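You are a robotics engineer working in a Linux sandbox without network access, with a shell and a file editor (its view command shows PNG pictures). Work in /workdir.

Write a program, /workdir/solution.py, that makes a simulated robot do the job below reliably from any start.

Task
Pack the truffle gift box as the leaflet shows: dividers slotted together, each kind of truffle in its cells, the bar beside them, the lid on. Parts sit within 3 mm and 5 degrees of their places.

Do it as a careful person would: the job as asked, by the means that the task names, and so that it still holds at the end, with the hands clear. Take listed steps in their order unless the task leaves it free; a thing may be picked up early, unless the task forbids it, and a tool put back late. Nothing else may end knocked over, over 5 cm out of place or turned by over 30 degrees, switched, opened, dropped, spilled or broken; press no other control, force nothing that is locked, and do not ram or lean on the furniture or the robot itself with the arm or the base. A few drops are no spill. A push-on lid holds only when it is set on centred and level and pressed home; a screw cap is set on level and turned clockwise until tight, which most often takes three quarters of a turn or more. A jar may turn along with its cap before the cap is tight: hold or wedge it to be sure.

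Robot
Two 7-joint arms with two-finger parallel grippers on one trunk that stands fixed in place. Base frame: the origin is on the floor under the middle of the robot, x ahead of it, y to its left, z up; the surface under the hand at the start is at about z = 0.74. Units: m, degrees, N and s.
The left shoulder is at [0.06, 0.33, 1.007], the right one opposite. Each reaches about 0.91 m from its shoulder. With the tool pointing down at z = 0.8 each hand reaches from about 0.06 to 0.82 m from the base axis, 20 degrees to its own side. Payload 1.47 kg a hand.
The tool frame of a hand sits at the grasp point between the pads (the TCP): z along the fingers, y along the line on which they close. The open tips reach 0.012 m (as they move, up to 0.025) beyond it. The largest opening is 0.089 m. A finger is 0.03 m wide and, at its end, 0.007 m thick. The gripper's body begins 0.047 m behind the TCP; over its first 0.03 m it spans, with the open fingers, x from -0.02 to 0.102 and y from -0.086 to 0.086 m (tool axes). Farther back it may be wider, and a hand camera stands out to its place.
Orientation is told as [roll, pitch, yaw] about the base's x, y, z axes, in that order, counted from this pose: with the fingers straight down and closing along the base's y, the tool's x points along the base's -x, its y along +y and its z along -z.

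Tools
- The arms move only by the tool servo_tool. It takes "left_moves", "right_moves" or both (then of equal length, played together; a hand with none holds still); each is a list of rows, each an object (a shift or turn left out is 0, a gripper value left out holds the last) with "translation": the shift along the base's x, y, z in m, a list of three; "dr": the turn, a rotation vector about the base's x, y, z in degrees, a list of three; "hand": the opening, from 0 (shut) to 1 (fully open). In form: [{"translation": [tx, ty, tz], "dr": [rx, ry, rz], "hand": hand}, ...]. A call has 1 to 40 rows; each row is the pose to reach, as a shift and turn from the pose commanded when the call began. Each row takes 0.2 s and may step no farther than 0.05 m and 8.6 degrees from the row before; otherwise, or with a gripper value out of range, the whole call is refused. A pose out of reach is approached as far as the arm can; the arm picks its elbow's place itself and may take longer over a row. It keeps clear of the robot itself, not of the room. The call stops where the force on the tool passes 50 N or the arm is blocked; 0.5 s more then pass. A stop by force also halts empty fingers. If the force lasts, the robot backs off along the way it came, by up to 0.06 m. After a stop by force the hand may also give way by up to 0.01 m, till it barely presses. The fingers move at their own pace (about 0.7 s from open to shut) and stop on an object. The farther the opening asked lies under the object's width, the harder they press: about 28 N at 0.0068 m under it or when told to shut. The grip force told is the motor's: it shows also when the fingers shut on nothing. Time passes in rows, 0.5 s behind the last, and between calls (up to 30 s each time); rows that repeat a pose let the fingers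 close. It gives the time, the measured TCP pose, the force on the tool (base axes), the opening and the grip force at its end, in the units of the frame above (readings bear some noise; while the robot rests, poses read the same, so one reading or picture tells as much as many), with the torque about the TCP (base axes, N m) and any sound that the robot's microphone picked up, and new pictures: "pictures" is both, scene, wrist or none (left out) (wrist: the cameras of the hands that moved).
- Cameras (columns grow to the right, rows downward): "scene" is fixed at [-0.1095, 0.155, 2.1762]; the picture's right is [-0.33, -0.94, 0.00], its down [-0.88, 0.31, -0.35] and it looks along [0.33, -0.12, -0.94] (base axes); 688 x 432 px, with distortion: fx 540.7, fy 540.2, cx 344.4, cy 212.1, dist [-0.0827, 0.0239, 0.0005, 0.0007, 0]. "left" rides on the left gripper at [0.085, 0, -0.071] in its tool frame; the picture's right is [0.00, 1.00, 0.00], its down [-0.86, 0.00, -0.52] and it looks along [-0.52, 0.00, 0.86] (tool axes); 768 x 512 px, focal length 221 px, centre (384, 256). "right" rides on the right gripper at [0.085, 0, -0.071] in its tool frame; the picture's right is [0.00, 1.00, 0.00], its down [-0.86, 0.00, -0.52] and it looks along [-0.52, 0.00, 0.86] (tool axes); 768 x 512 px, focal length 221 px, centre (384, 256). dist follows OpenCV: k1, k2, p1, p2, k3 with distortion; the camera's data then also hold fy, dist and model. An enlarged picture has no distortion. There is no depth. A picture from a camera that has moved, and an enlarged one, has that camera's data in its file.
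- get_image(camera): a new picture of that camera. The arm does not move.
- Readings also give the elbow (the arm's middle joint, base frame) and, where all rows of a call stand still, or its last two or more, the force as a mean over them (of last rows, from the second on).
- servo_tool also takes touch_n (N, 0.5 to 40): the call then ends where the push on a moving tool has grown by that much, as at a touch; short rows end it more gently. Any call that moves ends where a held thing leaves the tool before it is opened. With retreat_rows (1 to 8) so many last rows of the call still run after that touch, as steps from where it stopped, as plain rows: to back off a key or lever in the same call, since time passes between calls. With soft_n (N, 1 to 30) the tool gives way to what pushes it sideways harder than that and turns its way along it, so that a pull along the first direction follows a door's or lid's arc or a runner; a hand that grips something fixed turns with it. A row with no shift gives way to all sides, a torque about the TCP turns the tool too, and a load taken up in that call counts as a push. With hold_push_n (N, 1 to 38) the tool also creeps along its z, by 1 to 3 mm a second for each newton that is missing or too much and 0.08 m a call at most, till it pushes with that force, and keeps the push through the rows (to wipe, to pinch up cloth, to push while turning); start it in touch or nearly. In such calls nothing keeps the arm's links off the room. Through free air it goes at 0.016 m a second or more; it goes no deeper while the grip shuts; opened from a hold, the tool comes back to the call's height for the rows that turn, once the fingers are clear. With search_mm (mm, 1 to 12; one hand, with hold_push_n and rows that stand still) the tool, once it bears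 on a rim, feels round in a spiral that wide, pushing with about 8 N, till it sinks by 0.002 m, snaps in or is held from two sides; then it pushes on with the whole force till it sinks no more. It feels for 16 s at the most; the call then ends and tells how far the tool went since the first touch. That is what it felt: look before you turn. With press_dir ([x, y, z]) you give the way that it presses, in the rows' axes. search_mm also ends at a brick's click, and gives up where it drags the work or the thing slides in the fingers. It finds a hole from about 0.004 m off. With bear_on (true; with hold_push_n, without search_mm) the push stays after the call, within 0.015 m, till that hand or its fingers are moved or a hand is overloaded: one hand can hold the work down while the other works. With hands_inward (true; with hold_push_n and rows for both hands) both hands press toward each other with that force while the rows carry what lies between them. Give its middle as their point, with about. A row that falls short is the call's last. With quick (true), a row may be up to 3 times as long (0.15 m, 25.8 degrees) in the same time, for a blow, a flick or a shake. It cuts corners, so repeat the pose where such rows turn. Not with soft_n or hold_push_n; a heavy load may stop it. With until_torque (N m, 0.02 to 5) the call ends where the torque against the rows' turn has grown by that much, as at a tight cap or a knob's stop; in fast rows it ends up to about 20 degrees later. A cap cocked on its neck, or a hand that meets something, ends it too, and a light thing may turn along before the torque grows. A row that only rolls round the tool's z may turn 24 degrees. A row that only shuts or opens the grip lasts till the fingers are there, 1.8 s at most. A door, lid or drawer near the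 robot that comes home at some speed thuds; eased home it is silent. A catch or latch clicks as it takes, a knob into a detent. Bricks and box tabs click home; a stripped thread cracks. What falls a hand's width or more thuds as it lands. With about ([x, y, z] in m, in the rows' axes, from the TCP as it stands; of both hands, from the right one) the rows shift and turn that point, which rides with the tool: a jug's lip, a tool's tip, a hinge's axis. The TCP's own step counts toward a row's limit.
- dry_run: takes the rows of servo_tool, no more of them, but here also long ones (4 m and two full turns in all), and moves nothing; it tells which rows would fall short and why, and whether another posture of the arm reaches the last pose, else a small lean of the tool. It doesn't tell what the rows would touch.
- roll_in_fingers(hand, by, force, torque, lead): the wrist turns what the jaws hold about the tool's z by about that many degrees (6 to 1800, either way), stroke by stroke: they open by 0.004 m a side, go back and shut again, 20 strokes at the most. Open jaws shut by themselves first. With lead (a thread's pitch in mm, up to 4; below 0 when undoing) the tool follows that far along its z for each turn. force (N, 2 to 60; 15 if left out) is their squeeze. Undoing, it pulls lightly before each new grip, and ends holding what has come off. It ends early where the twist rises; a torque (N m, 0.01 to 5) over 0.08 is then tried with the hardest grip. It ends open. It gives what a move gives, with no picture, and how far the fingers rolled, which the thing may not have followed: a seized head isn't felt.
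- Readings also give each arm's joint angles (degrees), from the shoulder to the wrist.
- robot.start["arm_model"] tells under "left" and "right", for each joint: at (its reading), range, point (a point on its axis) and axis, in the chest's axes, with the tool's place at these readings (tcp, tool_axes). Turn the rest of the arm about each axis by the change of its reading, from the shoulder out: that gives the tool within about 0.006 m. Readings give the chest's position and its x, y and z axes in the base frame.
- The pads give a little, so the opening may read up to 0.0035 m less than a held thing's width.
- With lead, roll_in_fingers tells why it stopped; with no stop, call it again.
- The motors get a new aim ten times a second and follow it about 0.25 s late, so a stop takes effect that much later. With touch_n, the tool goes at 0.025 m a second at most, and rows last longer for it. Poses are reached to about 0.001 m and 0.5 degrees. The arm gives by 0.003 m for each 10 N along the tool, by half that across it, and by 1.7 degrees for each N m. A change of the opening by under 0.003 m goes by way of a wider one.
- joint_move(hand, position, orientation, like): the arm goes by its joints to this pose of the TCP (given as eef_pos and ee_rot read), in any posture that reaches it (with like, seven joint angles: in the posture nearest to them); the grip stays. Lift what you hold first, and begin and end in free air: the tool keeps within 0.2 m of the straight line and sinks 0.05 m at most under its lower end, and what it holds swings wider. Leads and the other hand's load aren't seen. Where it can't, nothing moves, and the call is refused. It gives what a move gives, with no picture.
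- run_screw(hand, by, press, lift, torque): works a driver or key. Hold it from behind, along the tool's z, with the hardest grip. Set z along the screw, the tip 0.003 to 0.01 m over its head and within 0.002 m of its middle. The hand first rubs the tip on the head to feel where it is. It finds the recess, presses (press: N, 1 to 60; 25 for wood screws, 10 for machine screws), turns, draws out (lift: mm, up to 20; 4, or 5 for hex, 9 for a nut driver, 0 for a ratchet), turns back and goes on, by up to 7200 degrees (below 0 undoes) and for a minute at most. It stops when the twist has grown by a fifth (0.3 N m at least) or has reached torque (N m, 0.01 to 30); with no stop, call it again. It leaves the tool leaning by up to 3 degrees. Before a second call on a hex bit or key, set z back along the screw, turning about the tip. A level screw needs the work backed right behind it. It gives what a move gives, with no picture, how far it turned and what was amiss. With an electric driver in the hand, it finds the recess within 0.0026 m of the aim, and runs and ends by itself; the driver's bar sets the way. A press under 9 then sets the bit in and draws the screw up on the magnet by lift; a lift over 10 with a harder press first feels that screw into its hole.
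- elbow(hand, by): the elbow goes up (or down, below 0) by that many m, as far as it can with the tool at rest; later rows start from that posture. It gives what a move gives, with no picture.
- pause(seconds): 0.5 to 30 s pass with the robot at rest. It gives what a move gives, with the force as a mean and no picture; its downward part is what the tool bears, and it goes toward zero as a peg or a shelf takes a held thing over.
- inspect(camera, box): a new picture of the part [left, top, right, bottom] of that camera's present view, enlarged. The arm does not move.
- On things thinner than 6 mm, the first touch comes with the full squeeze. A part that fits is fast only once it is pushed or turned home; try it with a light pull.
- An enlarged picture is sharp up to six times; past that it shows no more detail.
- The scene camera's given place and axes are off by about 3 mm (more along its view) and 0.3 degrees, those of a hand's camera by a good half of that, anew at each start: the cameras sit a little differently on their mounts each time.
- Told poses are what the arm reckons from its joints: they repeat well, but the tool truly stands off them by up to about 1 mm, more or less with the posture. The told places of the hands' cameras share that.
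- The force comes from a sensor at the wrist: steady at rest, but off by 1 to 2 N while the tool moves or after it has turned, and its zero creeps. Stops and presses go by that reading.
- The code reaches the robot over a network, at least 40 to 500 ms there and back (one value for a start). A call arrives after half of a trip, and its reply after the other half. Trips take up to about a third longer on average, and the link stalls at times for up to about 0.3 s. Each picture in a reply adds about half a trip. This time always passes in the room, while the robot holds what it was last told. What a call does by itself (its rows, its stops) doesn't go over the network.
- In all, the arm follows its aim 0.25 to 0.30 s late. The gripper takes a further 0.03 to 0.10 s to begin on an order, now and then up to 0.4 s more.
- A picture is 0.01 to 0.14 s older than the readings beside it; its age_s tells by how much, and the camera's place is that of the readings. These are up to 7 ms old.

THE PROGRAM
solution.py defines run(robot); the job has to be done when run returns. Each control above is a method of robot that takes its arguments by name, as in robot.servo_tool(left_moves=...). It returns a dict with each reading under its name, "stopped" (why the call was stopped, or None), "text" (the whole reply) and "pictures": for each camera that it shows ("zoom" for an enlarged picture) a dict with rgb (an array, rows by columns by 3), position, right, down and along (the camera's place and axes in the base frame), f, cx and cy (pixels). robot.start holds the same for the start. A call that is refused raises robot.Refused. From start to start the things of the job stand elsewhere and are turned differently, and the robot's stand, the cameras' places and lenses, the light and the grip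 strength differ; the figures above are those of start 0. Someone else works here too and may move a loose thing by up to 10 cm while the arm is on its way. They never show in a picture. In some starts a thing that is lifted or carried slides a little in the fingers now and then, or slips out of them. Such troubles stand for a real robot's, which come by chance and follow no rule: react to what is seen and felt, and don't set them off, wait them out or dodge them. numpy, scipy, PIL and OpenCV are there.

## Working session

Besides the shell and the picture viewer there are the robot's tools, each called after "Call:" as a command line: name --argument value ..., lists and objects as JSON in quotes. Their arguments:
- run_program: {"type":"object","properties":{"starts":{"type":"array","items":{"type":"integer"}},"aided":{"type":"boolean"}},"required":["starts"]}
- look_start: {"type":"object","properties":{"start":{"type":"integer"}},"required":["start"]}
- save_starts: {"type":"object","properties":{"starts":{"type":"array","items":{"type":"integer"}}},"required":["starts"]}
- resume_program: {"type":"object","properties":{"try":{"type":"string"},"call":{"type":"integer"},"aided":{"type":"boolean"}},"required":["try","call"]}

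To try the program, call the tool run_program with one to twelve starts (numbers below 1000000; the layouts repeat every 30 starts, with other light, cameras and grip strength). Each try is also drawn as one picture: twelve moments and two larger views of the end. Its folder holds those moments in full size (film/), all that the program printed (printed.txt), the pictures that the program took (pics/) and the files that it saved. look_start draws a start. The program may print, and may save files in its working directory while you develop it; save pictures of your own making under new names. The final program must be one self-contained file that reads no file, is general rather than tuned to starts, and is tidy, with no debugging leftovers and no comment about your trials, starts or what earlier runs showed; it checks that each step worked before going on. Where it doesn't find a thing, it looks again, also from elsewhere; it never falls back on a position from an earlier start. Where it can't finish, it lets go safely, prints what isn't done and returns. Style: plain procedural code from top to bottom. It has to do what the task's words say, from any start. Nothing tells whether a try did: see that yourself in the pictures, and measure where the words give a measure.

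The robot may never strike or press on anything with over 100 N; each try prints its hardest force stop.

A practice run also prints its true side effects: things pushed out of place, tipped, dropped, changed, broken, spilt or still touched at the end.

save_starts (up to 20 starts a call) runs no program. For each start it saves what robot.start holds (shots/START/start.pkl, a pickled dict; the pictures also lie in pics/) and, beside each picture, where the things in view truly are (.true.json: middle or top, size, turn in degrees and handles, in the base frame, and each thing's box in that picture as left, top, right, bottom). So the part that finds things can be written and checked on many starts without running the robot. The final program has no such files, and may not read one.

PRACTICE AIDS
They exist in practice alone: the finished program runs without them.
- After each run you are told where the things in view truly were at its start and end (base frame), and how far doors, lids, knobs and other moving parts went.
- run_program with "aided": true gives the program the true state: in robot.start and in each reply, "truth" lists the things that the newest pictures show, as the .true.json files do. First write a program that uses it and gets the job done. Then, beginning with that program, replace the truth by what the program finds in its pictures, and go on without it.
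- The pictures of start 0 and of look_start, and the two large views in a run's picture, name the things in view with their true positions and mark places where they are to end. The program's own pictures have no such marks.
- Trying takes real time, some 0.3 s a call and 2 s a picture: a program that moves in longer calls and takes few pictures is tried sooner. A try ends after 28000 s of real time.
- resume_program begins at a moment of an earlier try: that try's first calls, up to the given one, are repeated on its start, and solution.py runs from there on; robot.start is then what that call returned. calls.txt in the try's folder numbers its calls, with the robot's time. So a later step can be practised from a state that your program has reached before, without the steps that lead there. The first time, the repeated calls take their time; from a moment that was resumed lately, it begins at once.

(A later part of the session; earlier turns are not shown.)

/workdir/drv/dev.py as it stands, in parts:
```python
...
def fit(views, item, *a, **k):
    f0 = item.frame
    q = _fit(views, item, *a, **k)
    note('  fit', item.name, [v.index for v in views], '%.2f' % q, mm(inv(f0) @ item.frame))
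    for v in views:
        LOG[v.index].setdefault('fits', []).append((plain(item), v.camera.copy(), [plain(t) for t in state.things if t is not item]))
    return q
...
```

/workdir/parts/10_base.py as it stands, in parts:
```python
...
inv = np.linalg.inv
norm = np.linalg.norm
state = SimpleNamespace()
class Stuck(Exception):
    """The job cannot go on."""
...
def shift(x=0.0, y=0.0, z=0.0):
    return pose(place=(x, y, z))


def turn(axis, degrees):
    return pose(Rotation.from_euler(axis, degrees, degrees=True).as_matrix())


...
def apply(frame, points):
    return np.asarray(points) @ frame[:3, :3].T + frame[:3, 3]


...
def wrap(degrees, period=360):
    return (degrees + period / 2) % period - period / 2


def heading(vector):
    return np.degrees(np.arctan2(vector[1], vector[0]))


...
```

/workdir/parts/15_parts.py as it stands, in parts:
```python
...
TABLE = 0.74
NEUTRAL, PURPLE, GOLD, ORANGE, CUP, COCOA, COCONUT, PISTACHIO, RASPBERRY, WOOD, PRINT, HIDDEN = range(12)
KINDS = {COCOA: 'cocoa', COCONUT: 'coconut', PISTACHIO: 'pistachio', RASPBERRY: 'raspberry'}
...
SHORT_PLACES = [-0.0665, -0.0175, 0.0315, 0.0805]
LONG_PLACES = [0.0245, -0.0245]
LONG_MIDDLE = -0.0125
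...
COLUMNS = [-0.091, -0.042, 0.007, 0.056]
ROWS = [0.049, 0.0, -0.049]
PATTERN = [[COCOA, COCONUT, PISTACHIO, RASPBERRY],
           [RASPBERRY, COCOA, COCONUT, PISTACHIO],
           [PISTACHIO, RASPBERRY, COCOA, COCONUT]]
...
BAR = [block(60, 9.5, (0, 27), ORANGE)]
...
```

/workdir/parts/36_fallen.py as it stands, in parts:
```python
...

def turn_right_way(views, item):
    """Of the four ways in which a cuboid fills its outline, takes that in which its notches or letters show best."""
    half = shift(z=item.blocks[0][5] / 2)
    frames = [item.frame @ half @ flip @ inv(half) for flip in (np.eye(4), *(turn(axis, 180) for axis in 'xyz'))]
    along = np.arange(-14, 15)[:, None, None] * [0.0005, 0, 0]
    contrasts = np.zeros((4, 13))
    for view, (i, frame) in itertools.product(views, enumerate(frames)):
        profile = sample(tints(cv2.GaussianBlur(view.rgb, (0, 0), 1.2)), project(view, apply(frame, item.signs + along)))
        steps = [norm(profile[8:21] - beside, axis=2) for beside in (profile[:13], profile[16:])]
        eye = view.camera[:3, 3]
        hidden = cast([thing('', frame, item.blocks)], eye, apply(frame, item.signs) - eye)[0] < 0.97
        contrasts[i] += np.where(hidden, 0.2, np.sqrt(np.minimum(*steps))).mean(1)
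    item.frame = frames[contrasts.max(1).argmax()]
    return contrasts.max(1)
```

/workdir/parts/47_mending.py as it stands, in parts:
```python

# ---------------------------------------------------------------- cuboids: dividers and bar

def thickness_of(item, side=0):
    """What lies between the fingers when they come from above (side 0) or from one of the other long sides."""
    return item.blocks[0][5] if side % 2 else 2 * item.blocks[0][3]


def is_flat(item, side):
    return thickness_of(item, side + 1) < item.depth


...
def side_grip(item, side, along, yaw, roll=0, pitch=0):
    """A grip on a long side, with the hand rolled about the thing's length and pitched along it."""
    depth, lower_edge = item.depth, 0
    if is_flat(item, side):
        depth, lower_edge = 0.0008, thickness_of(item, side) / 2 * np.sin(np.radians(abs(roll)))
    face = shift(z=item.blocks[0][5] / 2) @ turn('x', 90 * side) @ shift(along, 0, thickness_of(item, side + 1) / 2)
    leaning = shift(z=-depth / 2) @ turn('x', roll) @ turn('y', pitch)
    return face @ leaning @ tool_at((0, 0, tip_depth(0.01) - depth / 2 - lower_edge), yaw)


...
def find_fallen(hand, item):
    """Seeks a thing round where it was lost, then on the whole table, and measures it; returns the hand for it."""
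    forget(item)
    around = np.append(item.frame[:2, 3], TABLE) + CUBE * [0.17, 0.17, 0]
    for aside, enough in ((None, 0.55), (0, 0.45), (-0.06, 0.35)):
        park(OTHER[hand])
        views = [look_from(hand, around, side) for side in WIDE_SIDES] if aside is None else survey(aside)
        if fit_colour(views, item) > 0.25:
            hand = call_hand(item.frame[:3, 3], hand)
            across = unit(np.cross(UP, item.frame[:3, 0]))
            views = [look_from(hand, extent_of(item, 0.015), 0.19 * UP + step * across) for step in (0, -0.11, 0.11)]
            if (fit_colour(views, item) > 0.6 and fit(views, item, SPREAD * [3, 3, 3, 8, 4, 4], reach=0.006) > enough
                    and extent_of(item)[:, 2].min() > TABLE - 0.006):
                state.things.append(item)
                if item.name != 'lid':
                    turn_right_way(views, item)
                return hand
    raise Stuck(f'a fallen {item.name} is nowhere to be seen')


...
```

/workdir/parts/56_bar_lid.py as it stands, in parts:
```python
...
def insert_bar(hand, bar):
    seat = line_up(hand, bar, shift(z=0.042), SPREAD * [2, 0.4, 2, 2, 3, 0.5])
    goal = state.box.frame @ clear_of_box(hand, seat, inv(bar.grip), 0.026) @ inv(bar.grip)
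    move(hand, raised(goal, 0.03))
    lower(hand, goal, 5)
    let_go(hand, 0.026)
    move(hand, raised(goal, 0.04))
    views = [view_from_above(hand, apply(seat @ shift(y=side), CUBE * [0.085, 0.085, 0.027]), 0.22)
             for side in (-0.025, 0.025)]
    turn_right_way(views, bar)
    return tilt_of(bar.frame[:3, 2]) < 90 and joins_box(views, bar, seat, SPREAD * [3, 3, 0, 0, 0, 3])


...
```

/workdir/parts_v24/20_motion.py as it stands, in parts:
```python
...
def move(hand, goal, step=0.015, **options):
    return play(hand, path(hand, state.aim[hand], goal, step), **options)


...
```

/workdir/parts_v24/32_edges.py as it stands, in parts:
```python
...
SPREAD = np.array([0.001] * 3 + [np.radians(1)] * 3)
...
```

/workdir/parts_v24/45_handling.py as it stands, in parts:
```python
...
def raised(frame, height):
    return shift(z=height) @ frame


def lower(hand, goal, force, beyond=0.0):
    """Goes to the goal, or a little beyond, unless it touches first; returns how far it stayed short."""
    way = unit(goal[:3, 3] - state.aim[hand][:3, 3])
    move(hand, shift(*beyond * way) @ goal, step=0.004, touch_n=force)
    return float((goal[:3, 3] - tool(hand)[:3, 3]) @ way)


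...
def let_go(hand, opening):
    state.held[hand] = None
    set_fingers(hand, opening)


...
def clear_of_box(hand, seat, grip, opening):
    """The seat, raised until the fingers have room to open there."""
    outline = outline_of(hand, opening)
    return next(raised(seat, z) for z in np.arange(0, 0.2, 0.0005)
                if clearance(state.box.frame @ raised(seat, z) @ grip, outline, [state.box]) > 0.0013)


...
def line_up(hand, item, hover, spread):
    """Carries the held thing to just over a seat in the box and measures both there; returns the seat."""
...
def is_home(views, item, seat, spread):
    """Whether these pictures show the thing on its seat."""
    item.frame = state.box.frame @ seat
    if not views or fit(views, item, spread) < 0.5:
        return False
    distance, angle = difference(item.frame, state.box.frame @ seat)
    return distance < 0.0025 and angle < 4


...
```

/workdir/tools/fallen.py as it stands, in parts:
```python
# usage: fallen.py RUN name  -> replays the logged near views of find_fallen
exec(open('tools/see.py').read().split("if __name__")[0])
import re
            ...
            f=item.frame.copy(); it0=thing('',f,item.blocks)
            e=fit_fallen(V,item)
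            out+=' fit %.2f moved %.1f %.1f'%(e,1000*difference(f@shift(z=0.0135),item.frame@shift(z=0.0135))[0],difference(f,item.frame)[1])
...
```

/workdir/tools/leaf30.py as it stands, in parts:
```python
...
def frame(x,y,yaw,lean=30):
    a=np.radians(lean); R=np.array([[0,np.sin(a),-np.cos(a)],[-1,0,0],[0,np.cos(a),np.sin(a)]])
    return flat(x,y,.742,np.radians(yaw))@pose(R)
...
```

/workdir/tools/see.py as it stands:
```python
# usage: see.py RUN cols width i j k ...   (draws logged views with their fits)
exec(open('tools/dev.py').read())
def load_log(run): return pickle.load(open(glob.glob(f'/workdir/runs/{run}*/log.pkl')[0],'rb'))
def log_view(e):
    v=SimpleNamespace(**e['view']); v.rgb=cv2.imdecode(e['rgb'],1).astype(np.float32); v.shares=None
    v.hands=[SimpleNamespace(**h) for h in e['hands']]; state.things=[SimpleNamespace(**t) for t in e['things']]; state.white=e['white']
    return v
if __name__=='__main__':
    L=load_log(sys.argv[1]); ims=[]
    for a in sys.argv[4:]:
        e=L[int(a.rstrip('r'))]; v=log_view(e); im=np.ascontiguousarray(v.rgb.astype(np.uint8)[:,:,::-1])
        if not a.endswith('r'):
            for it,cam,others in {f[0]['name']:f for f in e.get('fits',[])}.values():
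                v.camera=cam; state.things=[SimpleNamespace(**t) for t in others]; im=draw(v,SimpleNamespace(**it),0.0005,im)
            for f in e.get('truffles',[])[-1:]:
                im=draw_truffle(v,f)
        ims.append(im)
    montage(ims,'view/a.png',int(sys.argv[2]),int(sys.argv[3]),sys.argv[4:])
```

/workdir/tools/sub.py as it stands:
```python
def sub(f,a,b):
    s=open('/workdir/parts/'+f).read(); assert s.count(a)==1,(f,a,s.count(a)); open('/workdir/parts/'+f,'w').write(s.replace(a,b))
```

```bash
cd /workdir && python3 - <<'E'
exec(open('tools/sub.py').read())
sub('36_fallen.py','''def turn_right_way(''','''def fit_lit(views, item, spread, reach=0.008):
    """As fit, but the bar at rest is orange only on its upper face, and brown on the shaded ones."""
    if item.name != 'bar':
        return fit(views, item, spread, reach)
    up, body = item.frame[2, :3], BAR[0][:6]
    top = body + 1e-6 * (np.tile([1, -1], 3) + 2 * np.repeat(np.sign(up) * (abs(up) == abs(up).max()), 2))
    item.blocks = [[*body, COCOA], [*top, ORANGE]]
    share = fit(views, item, spread, reach)
    item.blocks = list(BAR)
    return share


def turn_right_way(''')
s=open('tools/fallen.py').read()
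s=s.replace("e=fit_fallen(V,item)","e=fit_lit(V,item,SPREAD*[3,3,3,8,4,4],0.006)")
open('tools/fallen.py','w').write(s)
E
python3 tools/fallen.py bar 031_start22 030_start6 030_start9 030_start25 030_start12
```

```text
start22 171 1.46 fit 0.65 moved 1.0 3.8 [1.14 0.6  0.6  1.14] low 8.0 roll 3 [540. -63. 762.]
start22 181 2.27 fit 0.32 moved 4.5 3.4 [0.37 0.6  0.6  0.37] low 17.1 roll 119 [543. -60. 773.]
start22 186 2.58 fit 0.50 moved 0.6 3.4 [0.6 1.1 1.1 0.6] low 12.1 roll 55 [540. -77. 768.]
start22 191 2.53 fit 0.44 moved 0.4 11.2 [0.55 1.02 1.02 0.55] low 13.8 roll 66 [541. -75. 768.]
start22 196 2.48 fit 0.48 moved 0.8 2.4 [0.6 1.1 1.1 0.6] low 12.1 roll 54 [541. -72. 768.]
start22 201 2.42 fit 0.40 moved 0.3 12.4 [0.58 1.04 1.04 0.58] low 13.5 roll 67 [541. -69. 768.]
start22 206 2.35 fit 0.42 moved 1.0 11.6 [0.55 1.02 1.02 0.55] low 13.0 roll 66 [543. -66. 768.]
start6 59 2.48 fit 0.70 moved 4.2 5.5 [0.87 0.6  0.6  0.87] low -0.4 roll 74 [ 532. -144.  753.]
start6 67 2.46 fit 0.68 moved 4.5 5.2 [0.84 0.6  0.6  0.84] low -0.6 roll 75 [ 533. -144.  752.]
start6 72 1.85 fit 0.30 moved 7.2 10.5 [0.6  0.94 0.94 0.6 ] low 7.8 roll 6 [ 532. -118.  765.]
start6 78 2.45 fit 0.87 moved 1.7 29.1 [0.54 0.79 0.79 0.54] low -1.2 roll 81 [ 484. -141.  752.]
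start6 86 2.41 fit 0.83 moved 1.4 22.4 [0.55 0.78 0.78 0.55] low -0.7 roll 81 [ 484. -141.  752.]
start6 91 2.44 fit 0.98 moved 3.3 8.0 [0.67 0.56 0.56 0.67] low -1.8 roll 90 [ 482. -132.  748.]
start6 96 2.09 fit 0.76 moved 1.6 1.4 [0.68 0.58 0.58 0.68] low -1.9 roll 90 [ 481. -123.  748.]
start6 101 2.17 fit 0.90 moved 3.2 8.0 [0.67 0.57 0.57 0.67] low -2.0 roll 91 [ 481. -123.  748.]
start6 106 1.92 fit 0.47 moved 4.4 23.5 [0.63 0.64 0.64 0.62] low -7.9 roll 90 [ 482. -109.  749.]
start6 114 1.62 fit 0.32 moved 1.9 8.5 [0.64 0.6  0.6  0.64] low -7.7 roll 90 [ 483. -109.  749.]
start6 122 1.81 fit 0.73 moved 2.2 3.7 [0.65 0.52 0.52 0.65] low -1.9 roll 90 [ 481. -111.  748.]
start9 68 2.62 fit 0.95 moved 1.1 12.8 [0.58 0.64 0.64 0.58] low -1.1 roll 83 [ 546. -128.  751.]
start9 73 2.64 fit 0.74 moved 2.3 8.2 [0.64 0.64 0.64 0.64] low -1.6 roll 89 [ 550. -113.  748.]
start9 78 2.37 fit 0.68 moved 1.7 4.8 [0.58 0.59 0.59 0.58] low -4.3 roll 95 [ 551. -101.  747.]
start9 83 2.08 fit 0.70 moved 2.5 7.3 [0.64 0.61 0.61 0.64] low -4.5 roll 87 [552. -85. 748.]
start9 91 2.39 fit 0.85 moved 1.9 4.8 [0.67 0.53 0.53 0.67] low -2.2 roll 88 [501. -97. 748.]
start9 99 2.26 fit 0.91 moved 3.1 10.0 [0.64 0.62 0.62 0.64] low -2.9 roll 86 [501. -97. 748.]
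start9 104 2.40 fit 0.96 moved 1.3 0.4 [0.66 0.5  0.5  0.66] low -1.9 roll 91 [502. -96. 748.]
start9 109 2.38 fit 0.95 moved 1.6 0.2 [0.65 0.52 0.52 0.65] low -2.2 roll 91 [502. -95. 748.]
start9 117 2.29 fit 0.93 moved 3.4 9.5 [0.66 0.51 0.51 0.66] low -3.1 roll 86 [502. -96. 747.]
start25 82 2.14 fit 0.51 moved 1.2 5.0 [1.29 0.6  0.6  1.29] low 23.8 roll 2 [417. 108. 779.]
start25 88 1.75 fit 0.60 moved 3.3 6.9 [1.34 0.6  0.6  1.34] low 3.8 roll 1 [412. 119. 758.]
start25 97 1.64 fit 0.73 moved 1.2 6.4 [1.33 0.6  0.6  1.33] low 4.0 roll 1 [401. 122. 758.]
start12 55 2.47 fit 0.87 moved 1.1 3.7 [0.6  1.43 1.43 0.6 ] low -0.2 roll 0 [ 574. -128.  753.]
start12 61 2.34 fit 0.62 moved 2.7 10.1 [1.49 0.6  0.6  1.49] low 26.8 roll 1 [549. -66. 780.]
```

View /workdir/view/a.png

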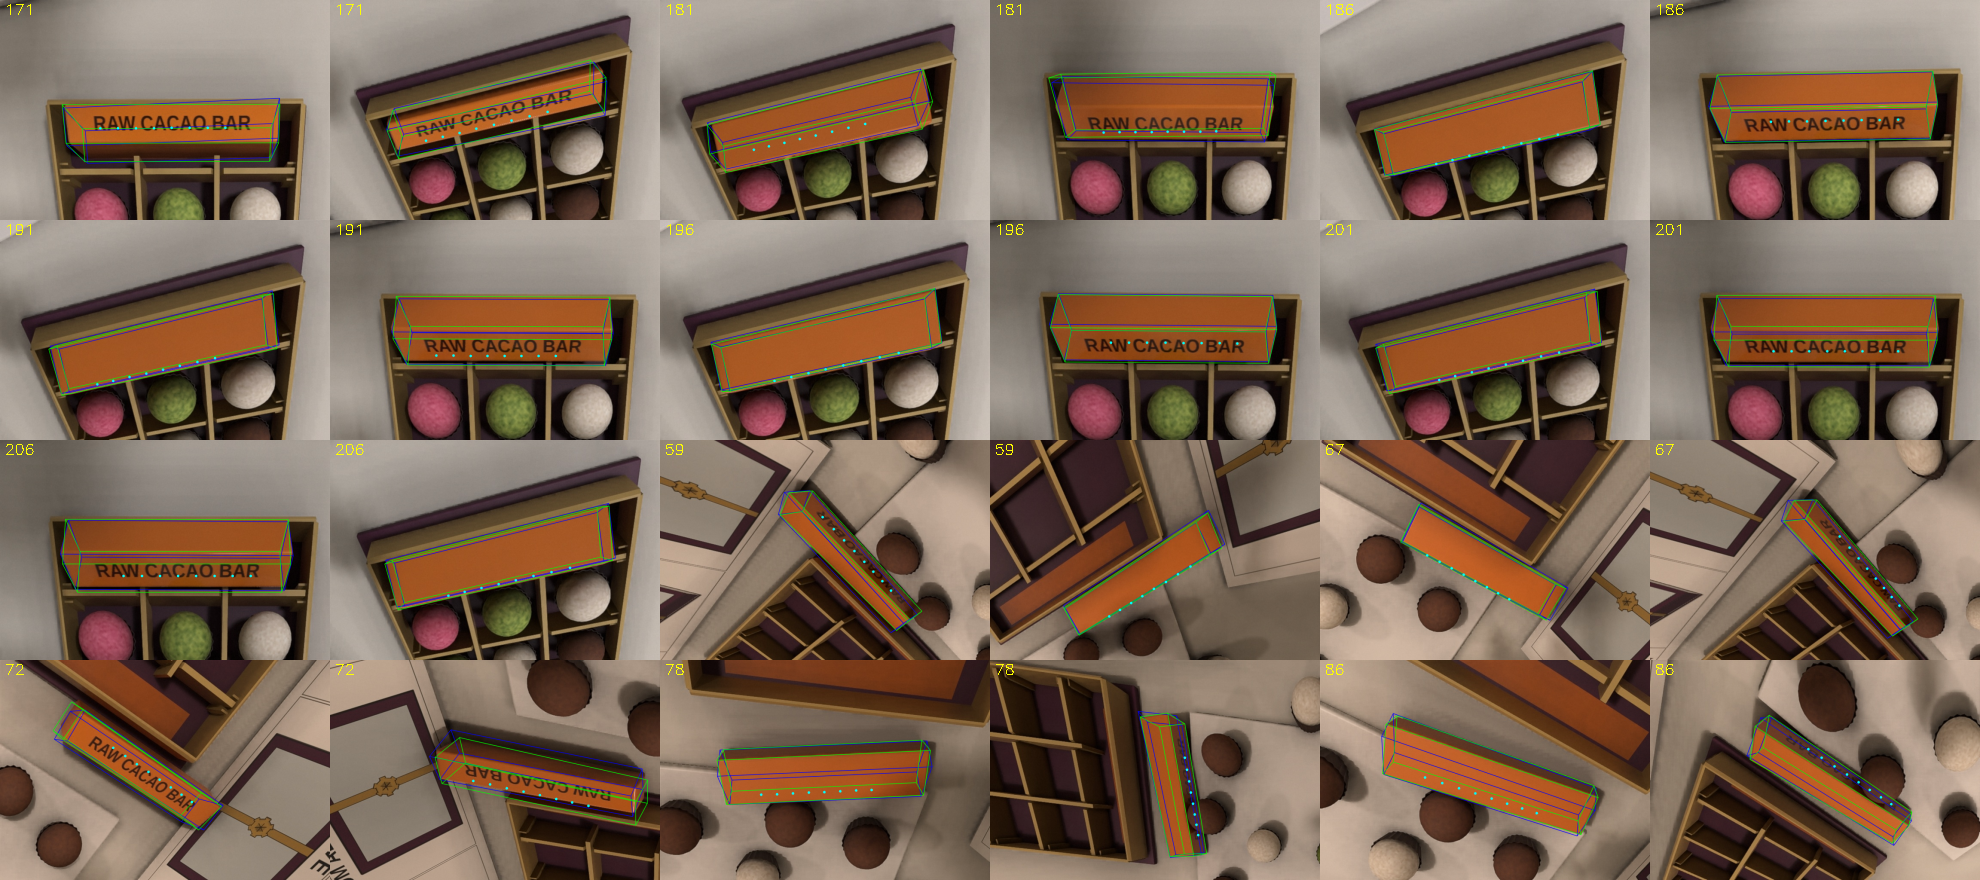

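```bash
cd /workdir && python3 - <<'E'
exec(open('tools/sub.py').read())
sub('47_mending.py',"fit(views, item, SPREAD * [3, 3, 3, 8, 4, 4], reach=0.006) > enough","fit_lit(views, item, SPREAD * [3, 3, 3, 8, 4, 4], 0.006) > enough")
sub('47_mending.py',"((None, 0.55), (0, 0.45), (-0.06, 0.35))","((None, 0.5), (0, 0.4), (-0.06, 0.3))")
sub('45_handling.py',"    if not views or fit(views, item, spread) < 0.5:","    if not views or fit_lit(views, item, spread) < 0.4:")
sub('47_mending.py','''    depth, lower_edge = item.depth, 0
    if is_flat(item, side):
        depth, lower_edge = 0.0008, thickness_of(item, side) / 2 * np.sin(np.radians(abs(roll)))
''','''    depth = 0.0008 if is_flat(item, side) else item.depth
    lower_edge = thickness_of(item, side) / 2 * np.sin(np.radians(abs(roll))) * (thickness_of(item, side) > 0.01)
''')
sub('56_bar_lid.py','''    seat = line_up(hand, bar, shift(z=0.042), SPREAD * [2, 0.4, 2, 2, 3, 0.5])
    goal = state.box.frame @ clear_of_box(hand, seat, inv(bar.grip), 0.026) @ inv(bar.grip)
    move(hand, raised(goal, 0.03))
    lower(hand, goal, 5)
    let_go(hand, 0.026)
''','''    """Stands the bar on the orange strip; True if it is seen to be there with its letters up."""
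    for nudge in (-0.0004, -0.002, 0.001):
        seat = line_up(hand, bar, shift(z=0.042), SPREAD * [2, 0.4, 2, 2, 3, 0.5])
        goal = state.box.frame @ shift(nudge) @ clear_of_box(hand, seat, inv(bar.grip), 0.026) @ inv(bar.grip)
        move(hand, raised(goal, 0.03))
        if lower(hand, goal, 5) < 0.008:
            break
        move(hand, raised(goal, 0.04), step=0.006)
    else:
        raise Stuck('the bar does not go in')
    let_go(hand, 0.026)
''')
E
./build.sh dev
```

```text
2001 solution.py
```

Call:
run_program --starts '[22,43,44,45,46,47,48,49]' --aided true

```text
start 22: the program ran to its end; ended at 1014 s after 715 calls; force stops 0; side effects: none; picture: runs/032_start22/film.png
truly, at the start (base frame, m): gift box middle [0.553, 0.037, 0.753], turned -99.0 degrees; short card divider middle [0.683, 0.37, 0.755], turned -88.0 degrees; short card divider middle [0.716, 0.371, 0.755], turned -88.0 degrees; short card divider middle [0.749, 0.372, 0.755], turned -88.0 degrees; short card divider middle [0.782, 0.374, 0.755], turned -88.0 degrees; long card divider middle [0.815, 0.374, 0.755], turned -88.0 degrees; long card divider middle [0.848, 0.376, 0.755], turned -88.0 degrees; cocoa truffle middle [0.474, -0.14, 0.759], turned 151.0 degrees; cocoa truffle middle [0.555, -0.189, 0.762], turned -90.0 degrees; cocoa truffle middle [0.686, -0.195, 0.756], turned -93.0 degrees; coconut truffle middle [0.491, -0.253, 0.762], turned -90.0 degrees; coconut truffle middle [0.555, -0.253, 0.762], turned -90.0 degrees; coconut truffle middle [0.619, -0.253, 0.762], turned -90.0 degrees; pistachio truffle middle [0.443, -0.309, 0.759], turned 45.0 degrees; pistachio truffle middle [0.555, -0.317, 0.762], turned -90.0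 degrees; pistachio truffle middle [0.678, -0.338, 0.756], turned -76.0 degrees
truly, at the end (base frame, m): gift box middle [0.556, 0.035, 0.753], turned -99.0 degrees; short card divider middle [0.566, 0.101, 0.755], turned 171.0 degrees; short card divider middle [0.559, 0.053, 0.755], turned 171.0 degrees; short card divider middle [0.552, 0.004, 0.755], turned 171.0 degrees; short card divider middle [0.544, -0.044, 0.755], turned 171.0 degrees; long card divider middle [0.582, 0.043, 0.755], turned -99.0 degrees; long card divider middle [0.534, 0.051, 0.755], turned -99.0 degrees; cocoa truffle middle [0.563, 0.076, 0.761], turned 156.0 degrees; cocoa truffle middle [0.619, 0.117, 0.761], turned -77.0 degrees; cocoa truffle middle [0.507, 0.035, 0.761], turned -161.0 degrees; coconut truffle middle [0.612, 0.069, 0.761], turned -87.0 degrees; coconut truffle middle [0.555, 0.028, 0.761], turned -87.0 degrees; coconut truffle middle [0.499, -0.012, 0.761], turned -88.0 degrees; pistachio truffle middle [0.547, -0.019, 0.761], turned 41.0 degrees; pistachio truffle middle [0.603, 0.02, 0.761], turned -86.0 degrees; pistachio truffle middle [0.522, 0.133, 0.761], turned -12.0 degrees
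The box is packed and closed.

start 43: the program ran to its end; ended at 960 s after 656 calls; force stops 0; side effects: none; picture: runs/032_start43/film.png
truly, at the start (base frame, m): gift box middle [0.463, 0.121, 0.753], turned -95.0 degrees; short card divider middle [0.544, 0.447, 0.755], turned -85.0 degrees; short card divider middle [0.577, 0.45, 0.755], turned -85.0 degrees; short card divider middle [0.61, 0.453, 0.755], turned -85.0 degrees; short card divider middle [0.643, 0.456, 0.755], turned -85.0 degrees; long card divider middle [0.676, 0.458, 0.755], turned -85.0 degrees; long card divider middle [0.709, 0.461, 0.755], turned -85.0 degrees; cocoa truffle middle [0.369, -0.071, 0.762], turned -152.0 degrees; cocoa truffle middle [0.455, -0.089, 0.762], turned -90.0 degrees; cocoa truffle middle [0.518, -0.079, 0.762], turned 32.0 degrees; coconut truffle middle [0.391, -0.153, 0.762], turned -90.0 degrees; coconut truffle middle [0.455, -0.153, 0.762], turned -90.0 degrees; coconut truffle middle [0.511, -0.15, 0.762], turned 56.0 degrees; pistachio truffle middle [0.326, -0.292, 0.756], turned -103.0 degrees; pistachio truffle middle [0.483, -0.278, 0.762], turned 140.0 degrees; pistachio truffle middle [0.566, -0.296, 0.76], turned 19.0 degrees
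truly, at the end (base frame, m): gift box middle [0.464, 0.12, 0.753], turned -95.0 degrees; short card divider middle [0.47, 0.186, 0.755], turned -5.0 degrees; short card divider middle [0.466, 0.138, 0.755], turned 175.0 degrees; short card divider middle [0.462, 0.089, 0.755], turned 175.0 degrees; short card divider middle [0.457, 0.04, 0.755], turned 175.0 degrees; long card divider middle [0.49, 0.13, 0.755], turned -95.0 degrees; long card divider middle [0.441, 0.135, 0.755], turned -95.0 degrees; cocoa truffle middle [0.415, 0.117, 0.761], turned -122.0 degrees; cocoa truffle middle [0.521, 0.206, 0.761], turned -58.0 degrees; cocoa truffle middle [0.468, 0.162, 0.761], turned 74.0 degrees; coconut truffle middle [0.41, 0.068, 0.761], turned -58.0 degrees; coconut truffle middle [0.464, 0.113, 0.761], turned -56.0 degrees; coconut truffle middle [0.517, 0.158, 0.761], turned 99.0 degrees; pistachio truffle middle [0.424, 0.215, 0.761], turned -85.0 degrees; pistachio truffle middle [0.512, 0.108, 0.761], turned 168.0 degrees; pistachio truffle middle [0.459, 0.065, 0.761], turned 48.0 degrees
The divider slipped out of the fingers.
The box is packed and closed.

start 44: the program ran to its end; ended at 1377 s after 698 calls; force stops 0; side effects: none; picture: runs/032_start44/film.png
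truly, at the start (base frame, m): gift box middle [0.389, 0.056, 0.753], turned 98.0 degrees; short card divider middle [0.518, 0.392, 0.755], turned -83.0 degrees; short card divider middle [0.551, 0.396, 0.755], turned -83.0 degrees; short card divider middle [0.583, 0.4, 0.755], turned -83.0 degrees; short card divider middle [0.616, 0.404, 0.755], turned -83.0 degrees; long card divider middle [0.649, 0.408, 0.755], turned -83.0 degrees; long card divider middle [0.682, 0.412, 0.755], turned -83.0 degrees; cocoa truffle middle [0.286, -0.156, 0.756], turned -70.0 degrees; cocoa truffle middle [0.411, -0.13, 0.762], turned 9.0 degrees; cocoa truffle middle [0.497, -0.15, 0.762], turned 39.0 degrees; coconut truffle middle [0.298, -0.227, 0.759], turned 105.0 degrees; coconut truffle middle [0.38, -0.208, 0.762], turned 143.0 degrees; coconut truffle middle [0.448, -0.214, 0.762], turned 172.0 degrees; pistachio truffle middle [0.277, -0.307, 0.756], turned -48.0 degrees; pistachio truffle middle [0.393, -0.271, 0.762], turned -102.0 degrees; pistachio truffle middle [0.558, -0.304, 0.756], turned -67.0 degrees
truly, at the end (base frame, m): gift box middle [0.39, 0.053, 0.753], turned 97.0 degrees; short card divider middle [0.398, -0.014, 0.755], turned -173.0 degrees; short card divider middle [0.393, 0.035, 0.755], turned -173.0 degrees; short card divider middle [0.387, 0.084, 0.755], turned -173.0 degrees; short card divider middle [0.381, 0.132, 0.755], turned -173.0 degrees; long card divider middle [0.368, 0.037, 0.755], turned 97.0 degrees; long card divider middle [0.416, 0.043, 0.755], turned 97.0 degrees; cocoa truffle middle [0.438, 0.064, 0.761], turned -39.0 degrees; cocoa truffle middle [0.395, 0.011, 0.761], turned 21.0 degrees; cocoa truffle middle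 [0.352, -0.043, 0.761], turned 81.0 degrees; coconut truffle middle [0.389, 0.059, 0.761], turned 142.0 degrees; coconut truffle middle [0.432, 0.113, 0.761], turned 158.0 degrees; coconut truffle middle [0.347, 0.005, 0.761], turned -173.0 degrees; pistachio truffle middle [0.45, -0.032, 0.761], turned -76.0 degrees; pistachio truffle middle [0.341, 0.053, 0.761], turned -88.0 degrees; pistachio truffle middle [0.384, 0.108, 0.761], turned -52.0 degrees
The box is packed and closed.

start 45: the program ran to its end; ended at 1214 s after 673 calls; force stops 0; side effects: none; picture: runs/032_start45/film.png
truly, at the start (base frame, m): gift box middle [0.424, 0.073, 0.753], turned -90.0 degrees; short card divider middle [0.512, 0.435, 0.755], turned -102.0 degrees; short card divider middle [0.544, 0.428, 0.755], turned -102.0 degrees; short card divider middle [0.576, 0.421, 0.755], turned -102.0 degrees; short card divider middle [0.608, 0.414, 0.755], turned -102.0 degrees; long card divider middle [0.64, 0.406, 0.755], turned -102.0 degrees; long card divider middle [0.673, 0.399, 0.755], turned -102.0 degrees; cocoa truffle middle [0.341, -0.139, 0.762], turned -90.0 degrees; cocoa truffle middle [0.384, -0.089, 0.759], turned 87.0 degrees; cocoa truffle middle [0.514, -0.09, 0.759], turned 71.0 degrees; coconut truffle middle [0.341, -0.203, 0.762], turned -90.0 degrees; coconut truffle middle [0.405, -0.203, 0.762], turned -90.0 degrees; coconut truffle middle [0.436, -0.157, 0.762], turned 0.0 degrees; pistachio truffle middle [0.405, -0.267, 0.762], turned -90.0 degrees; pistachio truffle middle [0.524, -0.253, 0.756], turned 30.0 degrees; raspberry truffle middle [0.387, -0.392, 0.756], turned -83.0 degrees
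truly, at the end (base frame, m): gift box middle [0.426, 0.075, 0.753], turned -89.0 degrees; short card divider middle [0.426, 0.142, 0.755], turned -179.0 degrees; short card divider middle [0.427, 0.093, 0.755], turned -179.0 degrees; short card divider middle [0.428, 0.044, 0.755], turned -179.0 degrees; short card divider middle [0.428, -0.005, 0.755], turned -179.0 degrees; long card divider middle [0.452, 0.088, 0.755], turned -89.0 degrees; long card divider middle [0.402, 0.087, 0.755], turned -89.0 degrees; cocoa truffle middle [0.474, 0.168, 0.761], turned -74.0 degrees; cocoa truffle middle [0.426, 0.117, 0.761], turned 105.0 degrees; cocoa truffle middle [0.378, 0.069, 0.761], turned 134.0 degrees; coconut truffle middle [0.426, 0.07, 0.761], turned -60.0 degrees; coconut truffle middle [0.476, 0.118, 0.761], turned -60.0 degrees; coconut truffle middle [0.378, 0.019, 0.761], turned 30.0 degrees; pistachio truffle middle [0.427, 0.02, 0.761], turned -75.0 degrees; pistachio truffle middle [0.476, 0.07, 0.761], turned -60.0 degrees; pistachio truffle middle [0.377, 0.167, 0.761], turned 75.0 degrees
The box is packed and closed.

start 46: the program ran to its end; ended at 921 s after 638 calls; force stops 0; side effects: none; picture: runs/032_start46/film.png
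truly, at the start (base frame, m): gift box middle [0.454, 0.043, 0.753], turned -89.0 degrees; short card divider middle [0.575, 0.401, 0.755], turned -106.0 degrees; short card divider middle [0.606, 0.392, 0.755], turned -106.0 degrees; short card divider middle [0.638, 0.382, 0.755], turned -106.0 degrees; short card divider middle [0.67, 0.373, 0.755], turned -106.0 degrees; long card divider middle [0.701, 0.363, 0.755], turned -106.0 degrees; long card divider middle [0.733, 0.354, 0.755], turned -106.0 degrees; cocoa truffle middle [0.346, -0.13, 0.756], turned 46.0 degrees; cocoa truffle middle [0.44, -0.196, 0.762], turned 102.0 degrees; cocoa truffle middle [0.531, -0.232, 0.762], turned -173.0 degrees; coconut truffle middle [0.411, -0.271, 0.762], turned -89.0 degrees; coconut truffle middle [0.475, -0.271, 0.762], turned -89.0 degrees; coconut truffle middle [0.586, -0.267, 0.76], turned -9.0 degrees; pistachio truffle middle [0.411, -0.335, 0.762], turned -89.0 degrees; pistachio truffle middle [0.475, -0.335, 0.762], turned -89.0 degrees; pistachio truffle middle [0.535, -0.348, 0.762], turned 76.0 degrees
truly, at the end (base frame, m): gift box middle [0.455, 0.044, 0.753], turned -88.0 degrees; short card divider middle [0.453, 0.11, 0.755], turned -178.0 degrees; short card divider middle [0.455, 0.061, 0.755], turned -178.0 degrees; short card divider middle [0.457, 0.012, 0.755], turned -178.0 degrees; short card divider middle [0.458, -0.037, 0.755], turned -178.0 degrees; long card divider middle [0.479, 0.056, 0.755], turned -88.0 degrees; long card divider middle [0.431, 0.055, 0.755], turned -88.0 degrees; cocoa truffle middle [0.407, 0.035, 0.761], turned 61.0 degrees; cocoa truffle middle [0.454, 0.086, 0.761], turned 115.0 degrees; cocoa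 truffle middle [0.502, 0.136, 0.761], turned -163.0 degrees; coconut truffle middle [0.503, 0.086, 0.761], turned -73.0 degrees; coconut truffle middle [0.456, 0.037, 0.761], turned -74.0 degrees; coconut truffle middle [0.409, -0.014, 0.761], turned 15.0 degrees; pistachio truffle middle [0.457, -0.013, 0.761], turned -60.0 degrees; pistachio truffle middle [0.505, 0.038, 0.761], turned -60.0 degrees; pistachio truffle middle [0.403, 0.133, 0.761], turned 106.0 degrees
The box is packed and closed.

start 47: the program ran to its end; ended at 1360 s after 822 calls; force stops 0; side effects: none; picture: runs/032_start47/film.png
truly, at the start (base frame, m): gift box middle [0.408, 0.022, 0.753], turned -78.0 degrees; short card divider middle [0.514, 0.331, 0.755], turned -84.0 degrees; short card divider middle [0.547, 0.335, 0.755], turned -84.0 degrees; short card divider middle [0.579, 0.338, 0.755], turned -84.0 degrees; short card divider middle [0.612, 0.342, 0.755], turned -84.0 degrees; long card divider middle [0.645, 0.345, 0.755], turned -84.0 degrees; long card divider middle [0.678, 0.348, 0.755], turned -84.0 degrees; cocoa truffle middle [0.296, -0.162, 0.76], turned -142.0 degrees; cocoa truffle middle [0.405, -0.189, 0.762], turned -90.0 degrees; cocoa truffle middle [0.517, -0.166, 0.759], turned -117.0 degrees; coconut truffle middle [0.34, -0.229, 0.762], turned 171.0 degrees; coconut truffle middle [0.405, -0.253, 0.762], turned -90.0 degrees; coconut truffle middle [0.503, -0.264, 0.762], turned -146.0 degrees; pistachio truffle middle [0.278, -0.285, 0.756], turned -57.0 degrees; pistachio truffle middle [0.405, -0.317, 0.762], turned -90.0 degrees; pistachio truffle middle [0.461, -0.35, 0.762], turned -39.0 degrees
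truly, at the end (base frame, m): gift box middle [0.409, 0.021, 0.753], turned -78.0 degrees; short card divider middle [0.396, 0.086, 0.755], turned -168.0 degrees; short card divider middle [0.406, 0.038, 0.755], turned -168.0 degrees; short card divider middle [0.416, -0.01, 0.755], turned -168.0 degrees; short card divider middle [0.426, -0.058, 0.755], turned -168.0 degrees; long card divider middle [0.431, 0.037, 0.755], turned -78.0 degrees; long card divider middle [0.383, 0.028, 0.755], turned -78.0 degrees; cocoa truffle middle [0.439, 0.121, 0.761], turned -115.0 degrees; cocoa truffle middle [0.363, 0.004, 0.761], turned -9.0 degrees; cocoa truffle middle [0.401, 0.062, 0.761], turned -131.0 degrees; coconut truffle middle [0.451, 0.071, 0.761], turned -145.0 degrees; coconut truffle middle [0.411, 0.014, 0.761], turned -45.0 degrees; coconut truffle middle [0.373, -0.044, 0.761], turned -117.0 degrees; pistachio truffle middle [0.342, 0.1, 0.761], turned -40.0 degrees; pistachio truffle middle [0.459, 0.023, 0.761], turned -61.0 degrees; pistachio truffle middle [0.421, -0.034, 0.761], turned -5.0 degrees
The box is packed and closed.

start 48: the program ran to its end; ended at 1328 s after 690 calls; force stops 0; side effects: none; picture: runs/032_start48/film.png
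truly, at the start (base frame, m): gift box middle [0.48, 0.129, 0.753], turned -85.0 degrees; short card divider middle [0.599, 0.473, 0.755], turned -91.0 degrees; short card divider middle [0.632, 0.473, 0.755], turned -91.0 degrees; short card divider middle [0.665, 0.473, 0.755], turned -91.0 degrees; short card divider middle [0.698, 0.472, 0.755], turned -91.0 degrees; long card divider middle [0.731, 0.471, 0.755], turned -91.0 degrees; long card divider middle [0.764, 0.471, 0.755], turned -91.0 degrees; cocoa truffle middle [0.327, -0.027, 0.756], turned -12.0 degrees; cocoa truffle middle [0.474, -0.079, 0.762], turned -66.0 degrees; cocoa truffle middle [0.542, -0.054, 0.76], turned 38.0 degrees; coconut truffle middle [0.379, -0.12, 0.762], turned -51.0 degrees; coconut truffle middle [0.462, -0.166, 0.762], turned -89.0 degrees; coconut truffle middle [0.526, -0.165, 0.762], turned -89.0 degrees; pistachio truffle middle [0.352, -0.243, 0.759], turned -70.0 degrees; pistachio truffle middle [0.463, -0.23, 0.762], turned -89.0 degrees; pistachio truffle middle [0.527, -0.229, 0.762], turned -89.0 degrees
truly, at the end (base frame, m): gift box middle [0.481, 0.128, 0.753], turned -85.0 degrees; short card divider middle [0.476, 0.195, 0.755], turned 5.0 degrees; short card divider middle [0.48, 0.146, 0.755], turned -175.0 degrees; short card divider middle [0.485, 0.097, 0.755], turned -175.0 degrees; short card divider middle [0.489, 0.048, 0.755], turned -175.0 degrees; long card divider middle [0.505, 0.143, 0.755], turned -85.0 degrees; long card divider middle [0.457, 0.138, 0.755], turned -85.0 degrees; cocoa truffle middle [0.433, 0.117, 0.761], turned 20.0 degrees; cocoa truffle middle [0.523, 0.224, 0.761], turned -40.0 degrees; cocoa truffle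 middle [0.478, 0.171, 0.761], turned 79.0 degrees; coconut truffle middle [0.438, 0.068, 0.761], turned -20.0 degrees; coconut truffle middle [0.527, 0.175, 0.761], turned -61.0 degrees; coconut truffle middle [0.483, 0.121, 0.761], turned -42.0 degrees; pistachio truffle middle [0.424, 0.215, 0.761], turned -40.0 degrees; pistachio truffle middle [0.532, 0.126, 0.761], turned -61.0 degrees; pistachio truffle middle [0.487, 0.072, 0.761], turned -60.0 degrees
The box is packed and closed.

start 49: the program ran to its end; ended at 1010 s after 697 calls; force stops 0; side effects: none; picture: runs/032_start49/film.png
truly, at the start (base frame, m): gift box middle [0.546, 0.081, 0.753], turned 180.0 degrees; short card divider middle [0.647, 0.498, 0.755], turned -92.0 degrees; short card divider middle [0.68, 0.497, 0.755], turned -92.0 degrees; short card divider middle [0.713, 0.495, 0.755], turned -92.0 degrees; short card divider middle [0.746, 0.494, 0.755], turned -92.0 degrees; long card divider middle [0.779, 0.492, 0.755], turned -92.0 degrees; long card divider middle [0.812, 0.49, 0.755], turned -92.0 degrees; cocoa truffle middle [0.457, -0.058, 0.762], turned -64.0 degrees; cocoa truffle middle [0.542, -0.077, 0.762], turned -89.0 degrees; cocoa truffle middle [0.629, -0.073, 0.762], turned -129.0 degrees; coconut truffle middle [0.429, -0.146, 0.756], turned 143.0 degrees; coconut truffle middle [0.544, -0.141, 0.762], turned -89.0 degrees; coconut truffle middle [0.608, -0.139, 0.762], turned -89.0 degrees; pistachio truffle middle [0.529, -0.188, 0.762], turned 5.0 degrees; pistachio truffle middle [0.551, -0.245, 0.762], turned -6.0 degrees; pistachio truffle middle [0.644, -0.203, 0.762], turned -9.0 degrees
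truly, at the end (base frame, m): gift box middle [0.554, 0.078, 0.753], turned 179.0 degrees; short card divider middle [0.62, 0.076, 0.755], turned -91.0 degrees; short card divider middle [0.572, 0.077, 0.755], turned -91.0 degrees; short card divider middle [0.523, 0.078, 0.755], turned -91.0 degrees; short card divider middle [0.474, 0.079, 0.755], turned -91.0 degrees; long card divider middle [0.566, 0.053, 0.755], turned 179.0 degrees; long card divider middle [0.567, 0.102, 0.755], turned 179.0 degrees; cocoa truffle middle [0.548, 0.126, 0.761], turned -137.0 degrees; cocoa truffle middle [0.644, 0.026, 0.761], turned -77.0 degrees; cocoa truffle middle [0.597, 0.076, 0.761], turned -112.0 degrees; coconut truffle middle [0.499, 0.127, 0.761], turned 81.0 degrees; coconut truffle middle [0.596, 0.028, 0.761], turned -47.0 degrees; coconut truffle middle [0.547, 0.078, 0.761], turned -47.0 degrees; pistachio truffle middle [0.547, 0.028, 0.761], turned 105.0 degrees; pistachio truffle middle [0.497, 0.079, 0.761], turned 23.0 degrees; pistachio truffle middle [0.646, 0.124, 0.761], turned 40.0 degrees
The box is packed and closed.
```

```bash
cd /workdir && cat > tools/offsets.py <<'E'
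# usage: offsets.py RUNPREFIX ...  (true offsets in the box frame at the last picture of aided runs)
exec(open('tools/see.py').read().split("if __name__")[0])
for run in sorted(r for p in sys.argv[1:] for r in glob.glob(f'runs/{p}*')):
    L=load_log(run[5:]); T=[e['truth'] for e in L if e['truth']][-1]
    box=[t for t in T if t['name']=='gift box'][0]
    D=[np.array(t['centre']) for t in T if t['name'].startswith('short')]
    yaw=box['yaw']
    if len(D)==4:
        a=heading(np.linalg.svd(np.array(D)[:,:2]-np.mean(D,0)[:2])[2][0]); yaw=yaw+wrap(a-yaw,180)
    F=inv(shift(*box['centre'][:2],TABLE)@turn('z',yaw))
    dv=[];tr=[];rest=[]
    for t in T:
        p=apply(F,t['centre'])
        if 'short' in t['name']: dv.append(min(norm(p-[x,0,0.015]) for x in SHORT_PLACES))
        elif 'long' in t['name']: dv.append(min(norm(p-[LONG_MIDDLE,y,0.015]) for y in LONG_PLACES))
        elif 'truffle' in t['name']:
            k=[k for k,n in KINDS.items() if n in t['name']][0]
            tr.append(min(norm(p-[COLUMNS[PATTERN[r].index(k)],ROWS[r],0.021]) for r in range(3)))
        elif t is not box: rest.append((t['name'],p))
    print(run[5:].ljust(12),'dividers',np.round(1000*max(dv),1),'truffles',np.round(1000*np.sort(tr)[::-1],1),rest, [t.get('tilt') for t in T if t.get('tilt')])
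print(T[0],T[8])
E
python3 tools/offsets.py 031 032; grep -h "!!" runs/032_*/notes.txt | cut -c1-100 | awk '{$2="";print}' | grep -v "stand_up\|SHORT"
```

```text
031_start11  dividers 0.7 truffles [1.4 1.  1.  1.  1.  1.  1.  0.  0. ] [] []
031_start22  dividers 0.7 truffles [1.7 1.1 0.9 0.9 0.8 0.8 0.5 0.5 0.2] [] []
031_start30  dividers 1.3 truffles [1.8 1.3 1.3 1.2 1.1 1.  0.9 0.6 0.5] [] []
031_start31  dividers 0.8 truffles [2.  1.7 1.4 1.4 1.  0.8 0.6 0.5 0.3] [] []
031_start33  dividers 2.0 truffles [2.4 1.9 1.8 1.4 1.3 1.2 1.1 0.5 0.4] [] []
031_start36  dividers 1.0 truffles [1.5 1.5 1.3 1.  1.  1.  0.9 0.9 0.1] [] [1]
031_start39  dividers 1.5 truffles [1.9 1.6 1.5 1.5 1.2 1.1 0.9 0.8 0.6] [] []
031_start42  dividers 0.8 truffles [1.5 1.3 1.2 1.1 1.  0.8 0.8 0.5 0.4] [] []
032_start22  dividers 0.8 truffles [1.5 1.3 1.2 1.1 1.1 0.9 0.9 0.6 0.1] [] []
032_start43  dividers 0.9 truffles [0.8 0.8 0.7 0.7 0.6 0.6 0.5 0.4 0.3] [] []
032_start44  dividers 1.1 truffles [1.7 1.3 1.3 1.  1.  0.8 0.8 0.3 0.1] [] []
032_start45  dividers 1.7 truffles [2.1 2.  1.9 1.6 1.6 1.3 1.  0.7 0.6] [] []
032_start46  dividers 1.3 truffles [1.7 1.3 1.1 1.1 1.  0.8 0.8 0.5 0.3] [] []
032_start47  dividers 1.4 truffles [2.8 1.3 1.1 0.6 0.6 0.6 0.6 0.6 0.5] [] []
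032_start48  dividers 1.5 truffles [1.7 1.7 1.4 1.4 1.2 1.  0.8 0.7 0.4] [] []
032_start49  dividers 0.8 truffles [1.5 1.5 1.1 1.1 1.1 1.1 1.  1.  0.1] [] [3]
{'name': 'gift box', 'centre': [0.554, 0.078, 0.753], 'size': [0.246, 0.162, 0.027], 'yaw': 179.0, 'tilt': 0, 'foot_top_z': [0.74, 0.767]} {'name': 'cocoa truffle', 'centre': [0.644, 0.026, 0.761], 'size': [0.033, 0.033, 0.033], 'yaw': -77.0, 'tilt': 0, 'foot_top_z': [0.745, 0.778]}
147  !! STOP stopped in row 7 (left hand): the held thing left the tool;
148  !! DROPPED divider (674.8 456.9 759.8 | -0.3 0.4 -84.7)
148  !! > find_fallen left divider j [-4, 42, -13, 84, 10, 56, 75]
208  !! STOP stopped in row 8 (right hand): the held thing left the tool;
209  !! DROPPED truffle (408.5 -146.6 799.4 | 0.1 -0.0 31.9)
209  !! > seek_missing truffle
591  !! STOP stopped in row 8 (right hand): the held thing left the tool;
592  !! DROPPED truffle (371.1 -378.0 796.5 | -0.3 0.6 32.2)
592  !! > seek_missing truffle
653  !! > look_again lid left
```

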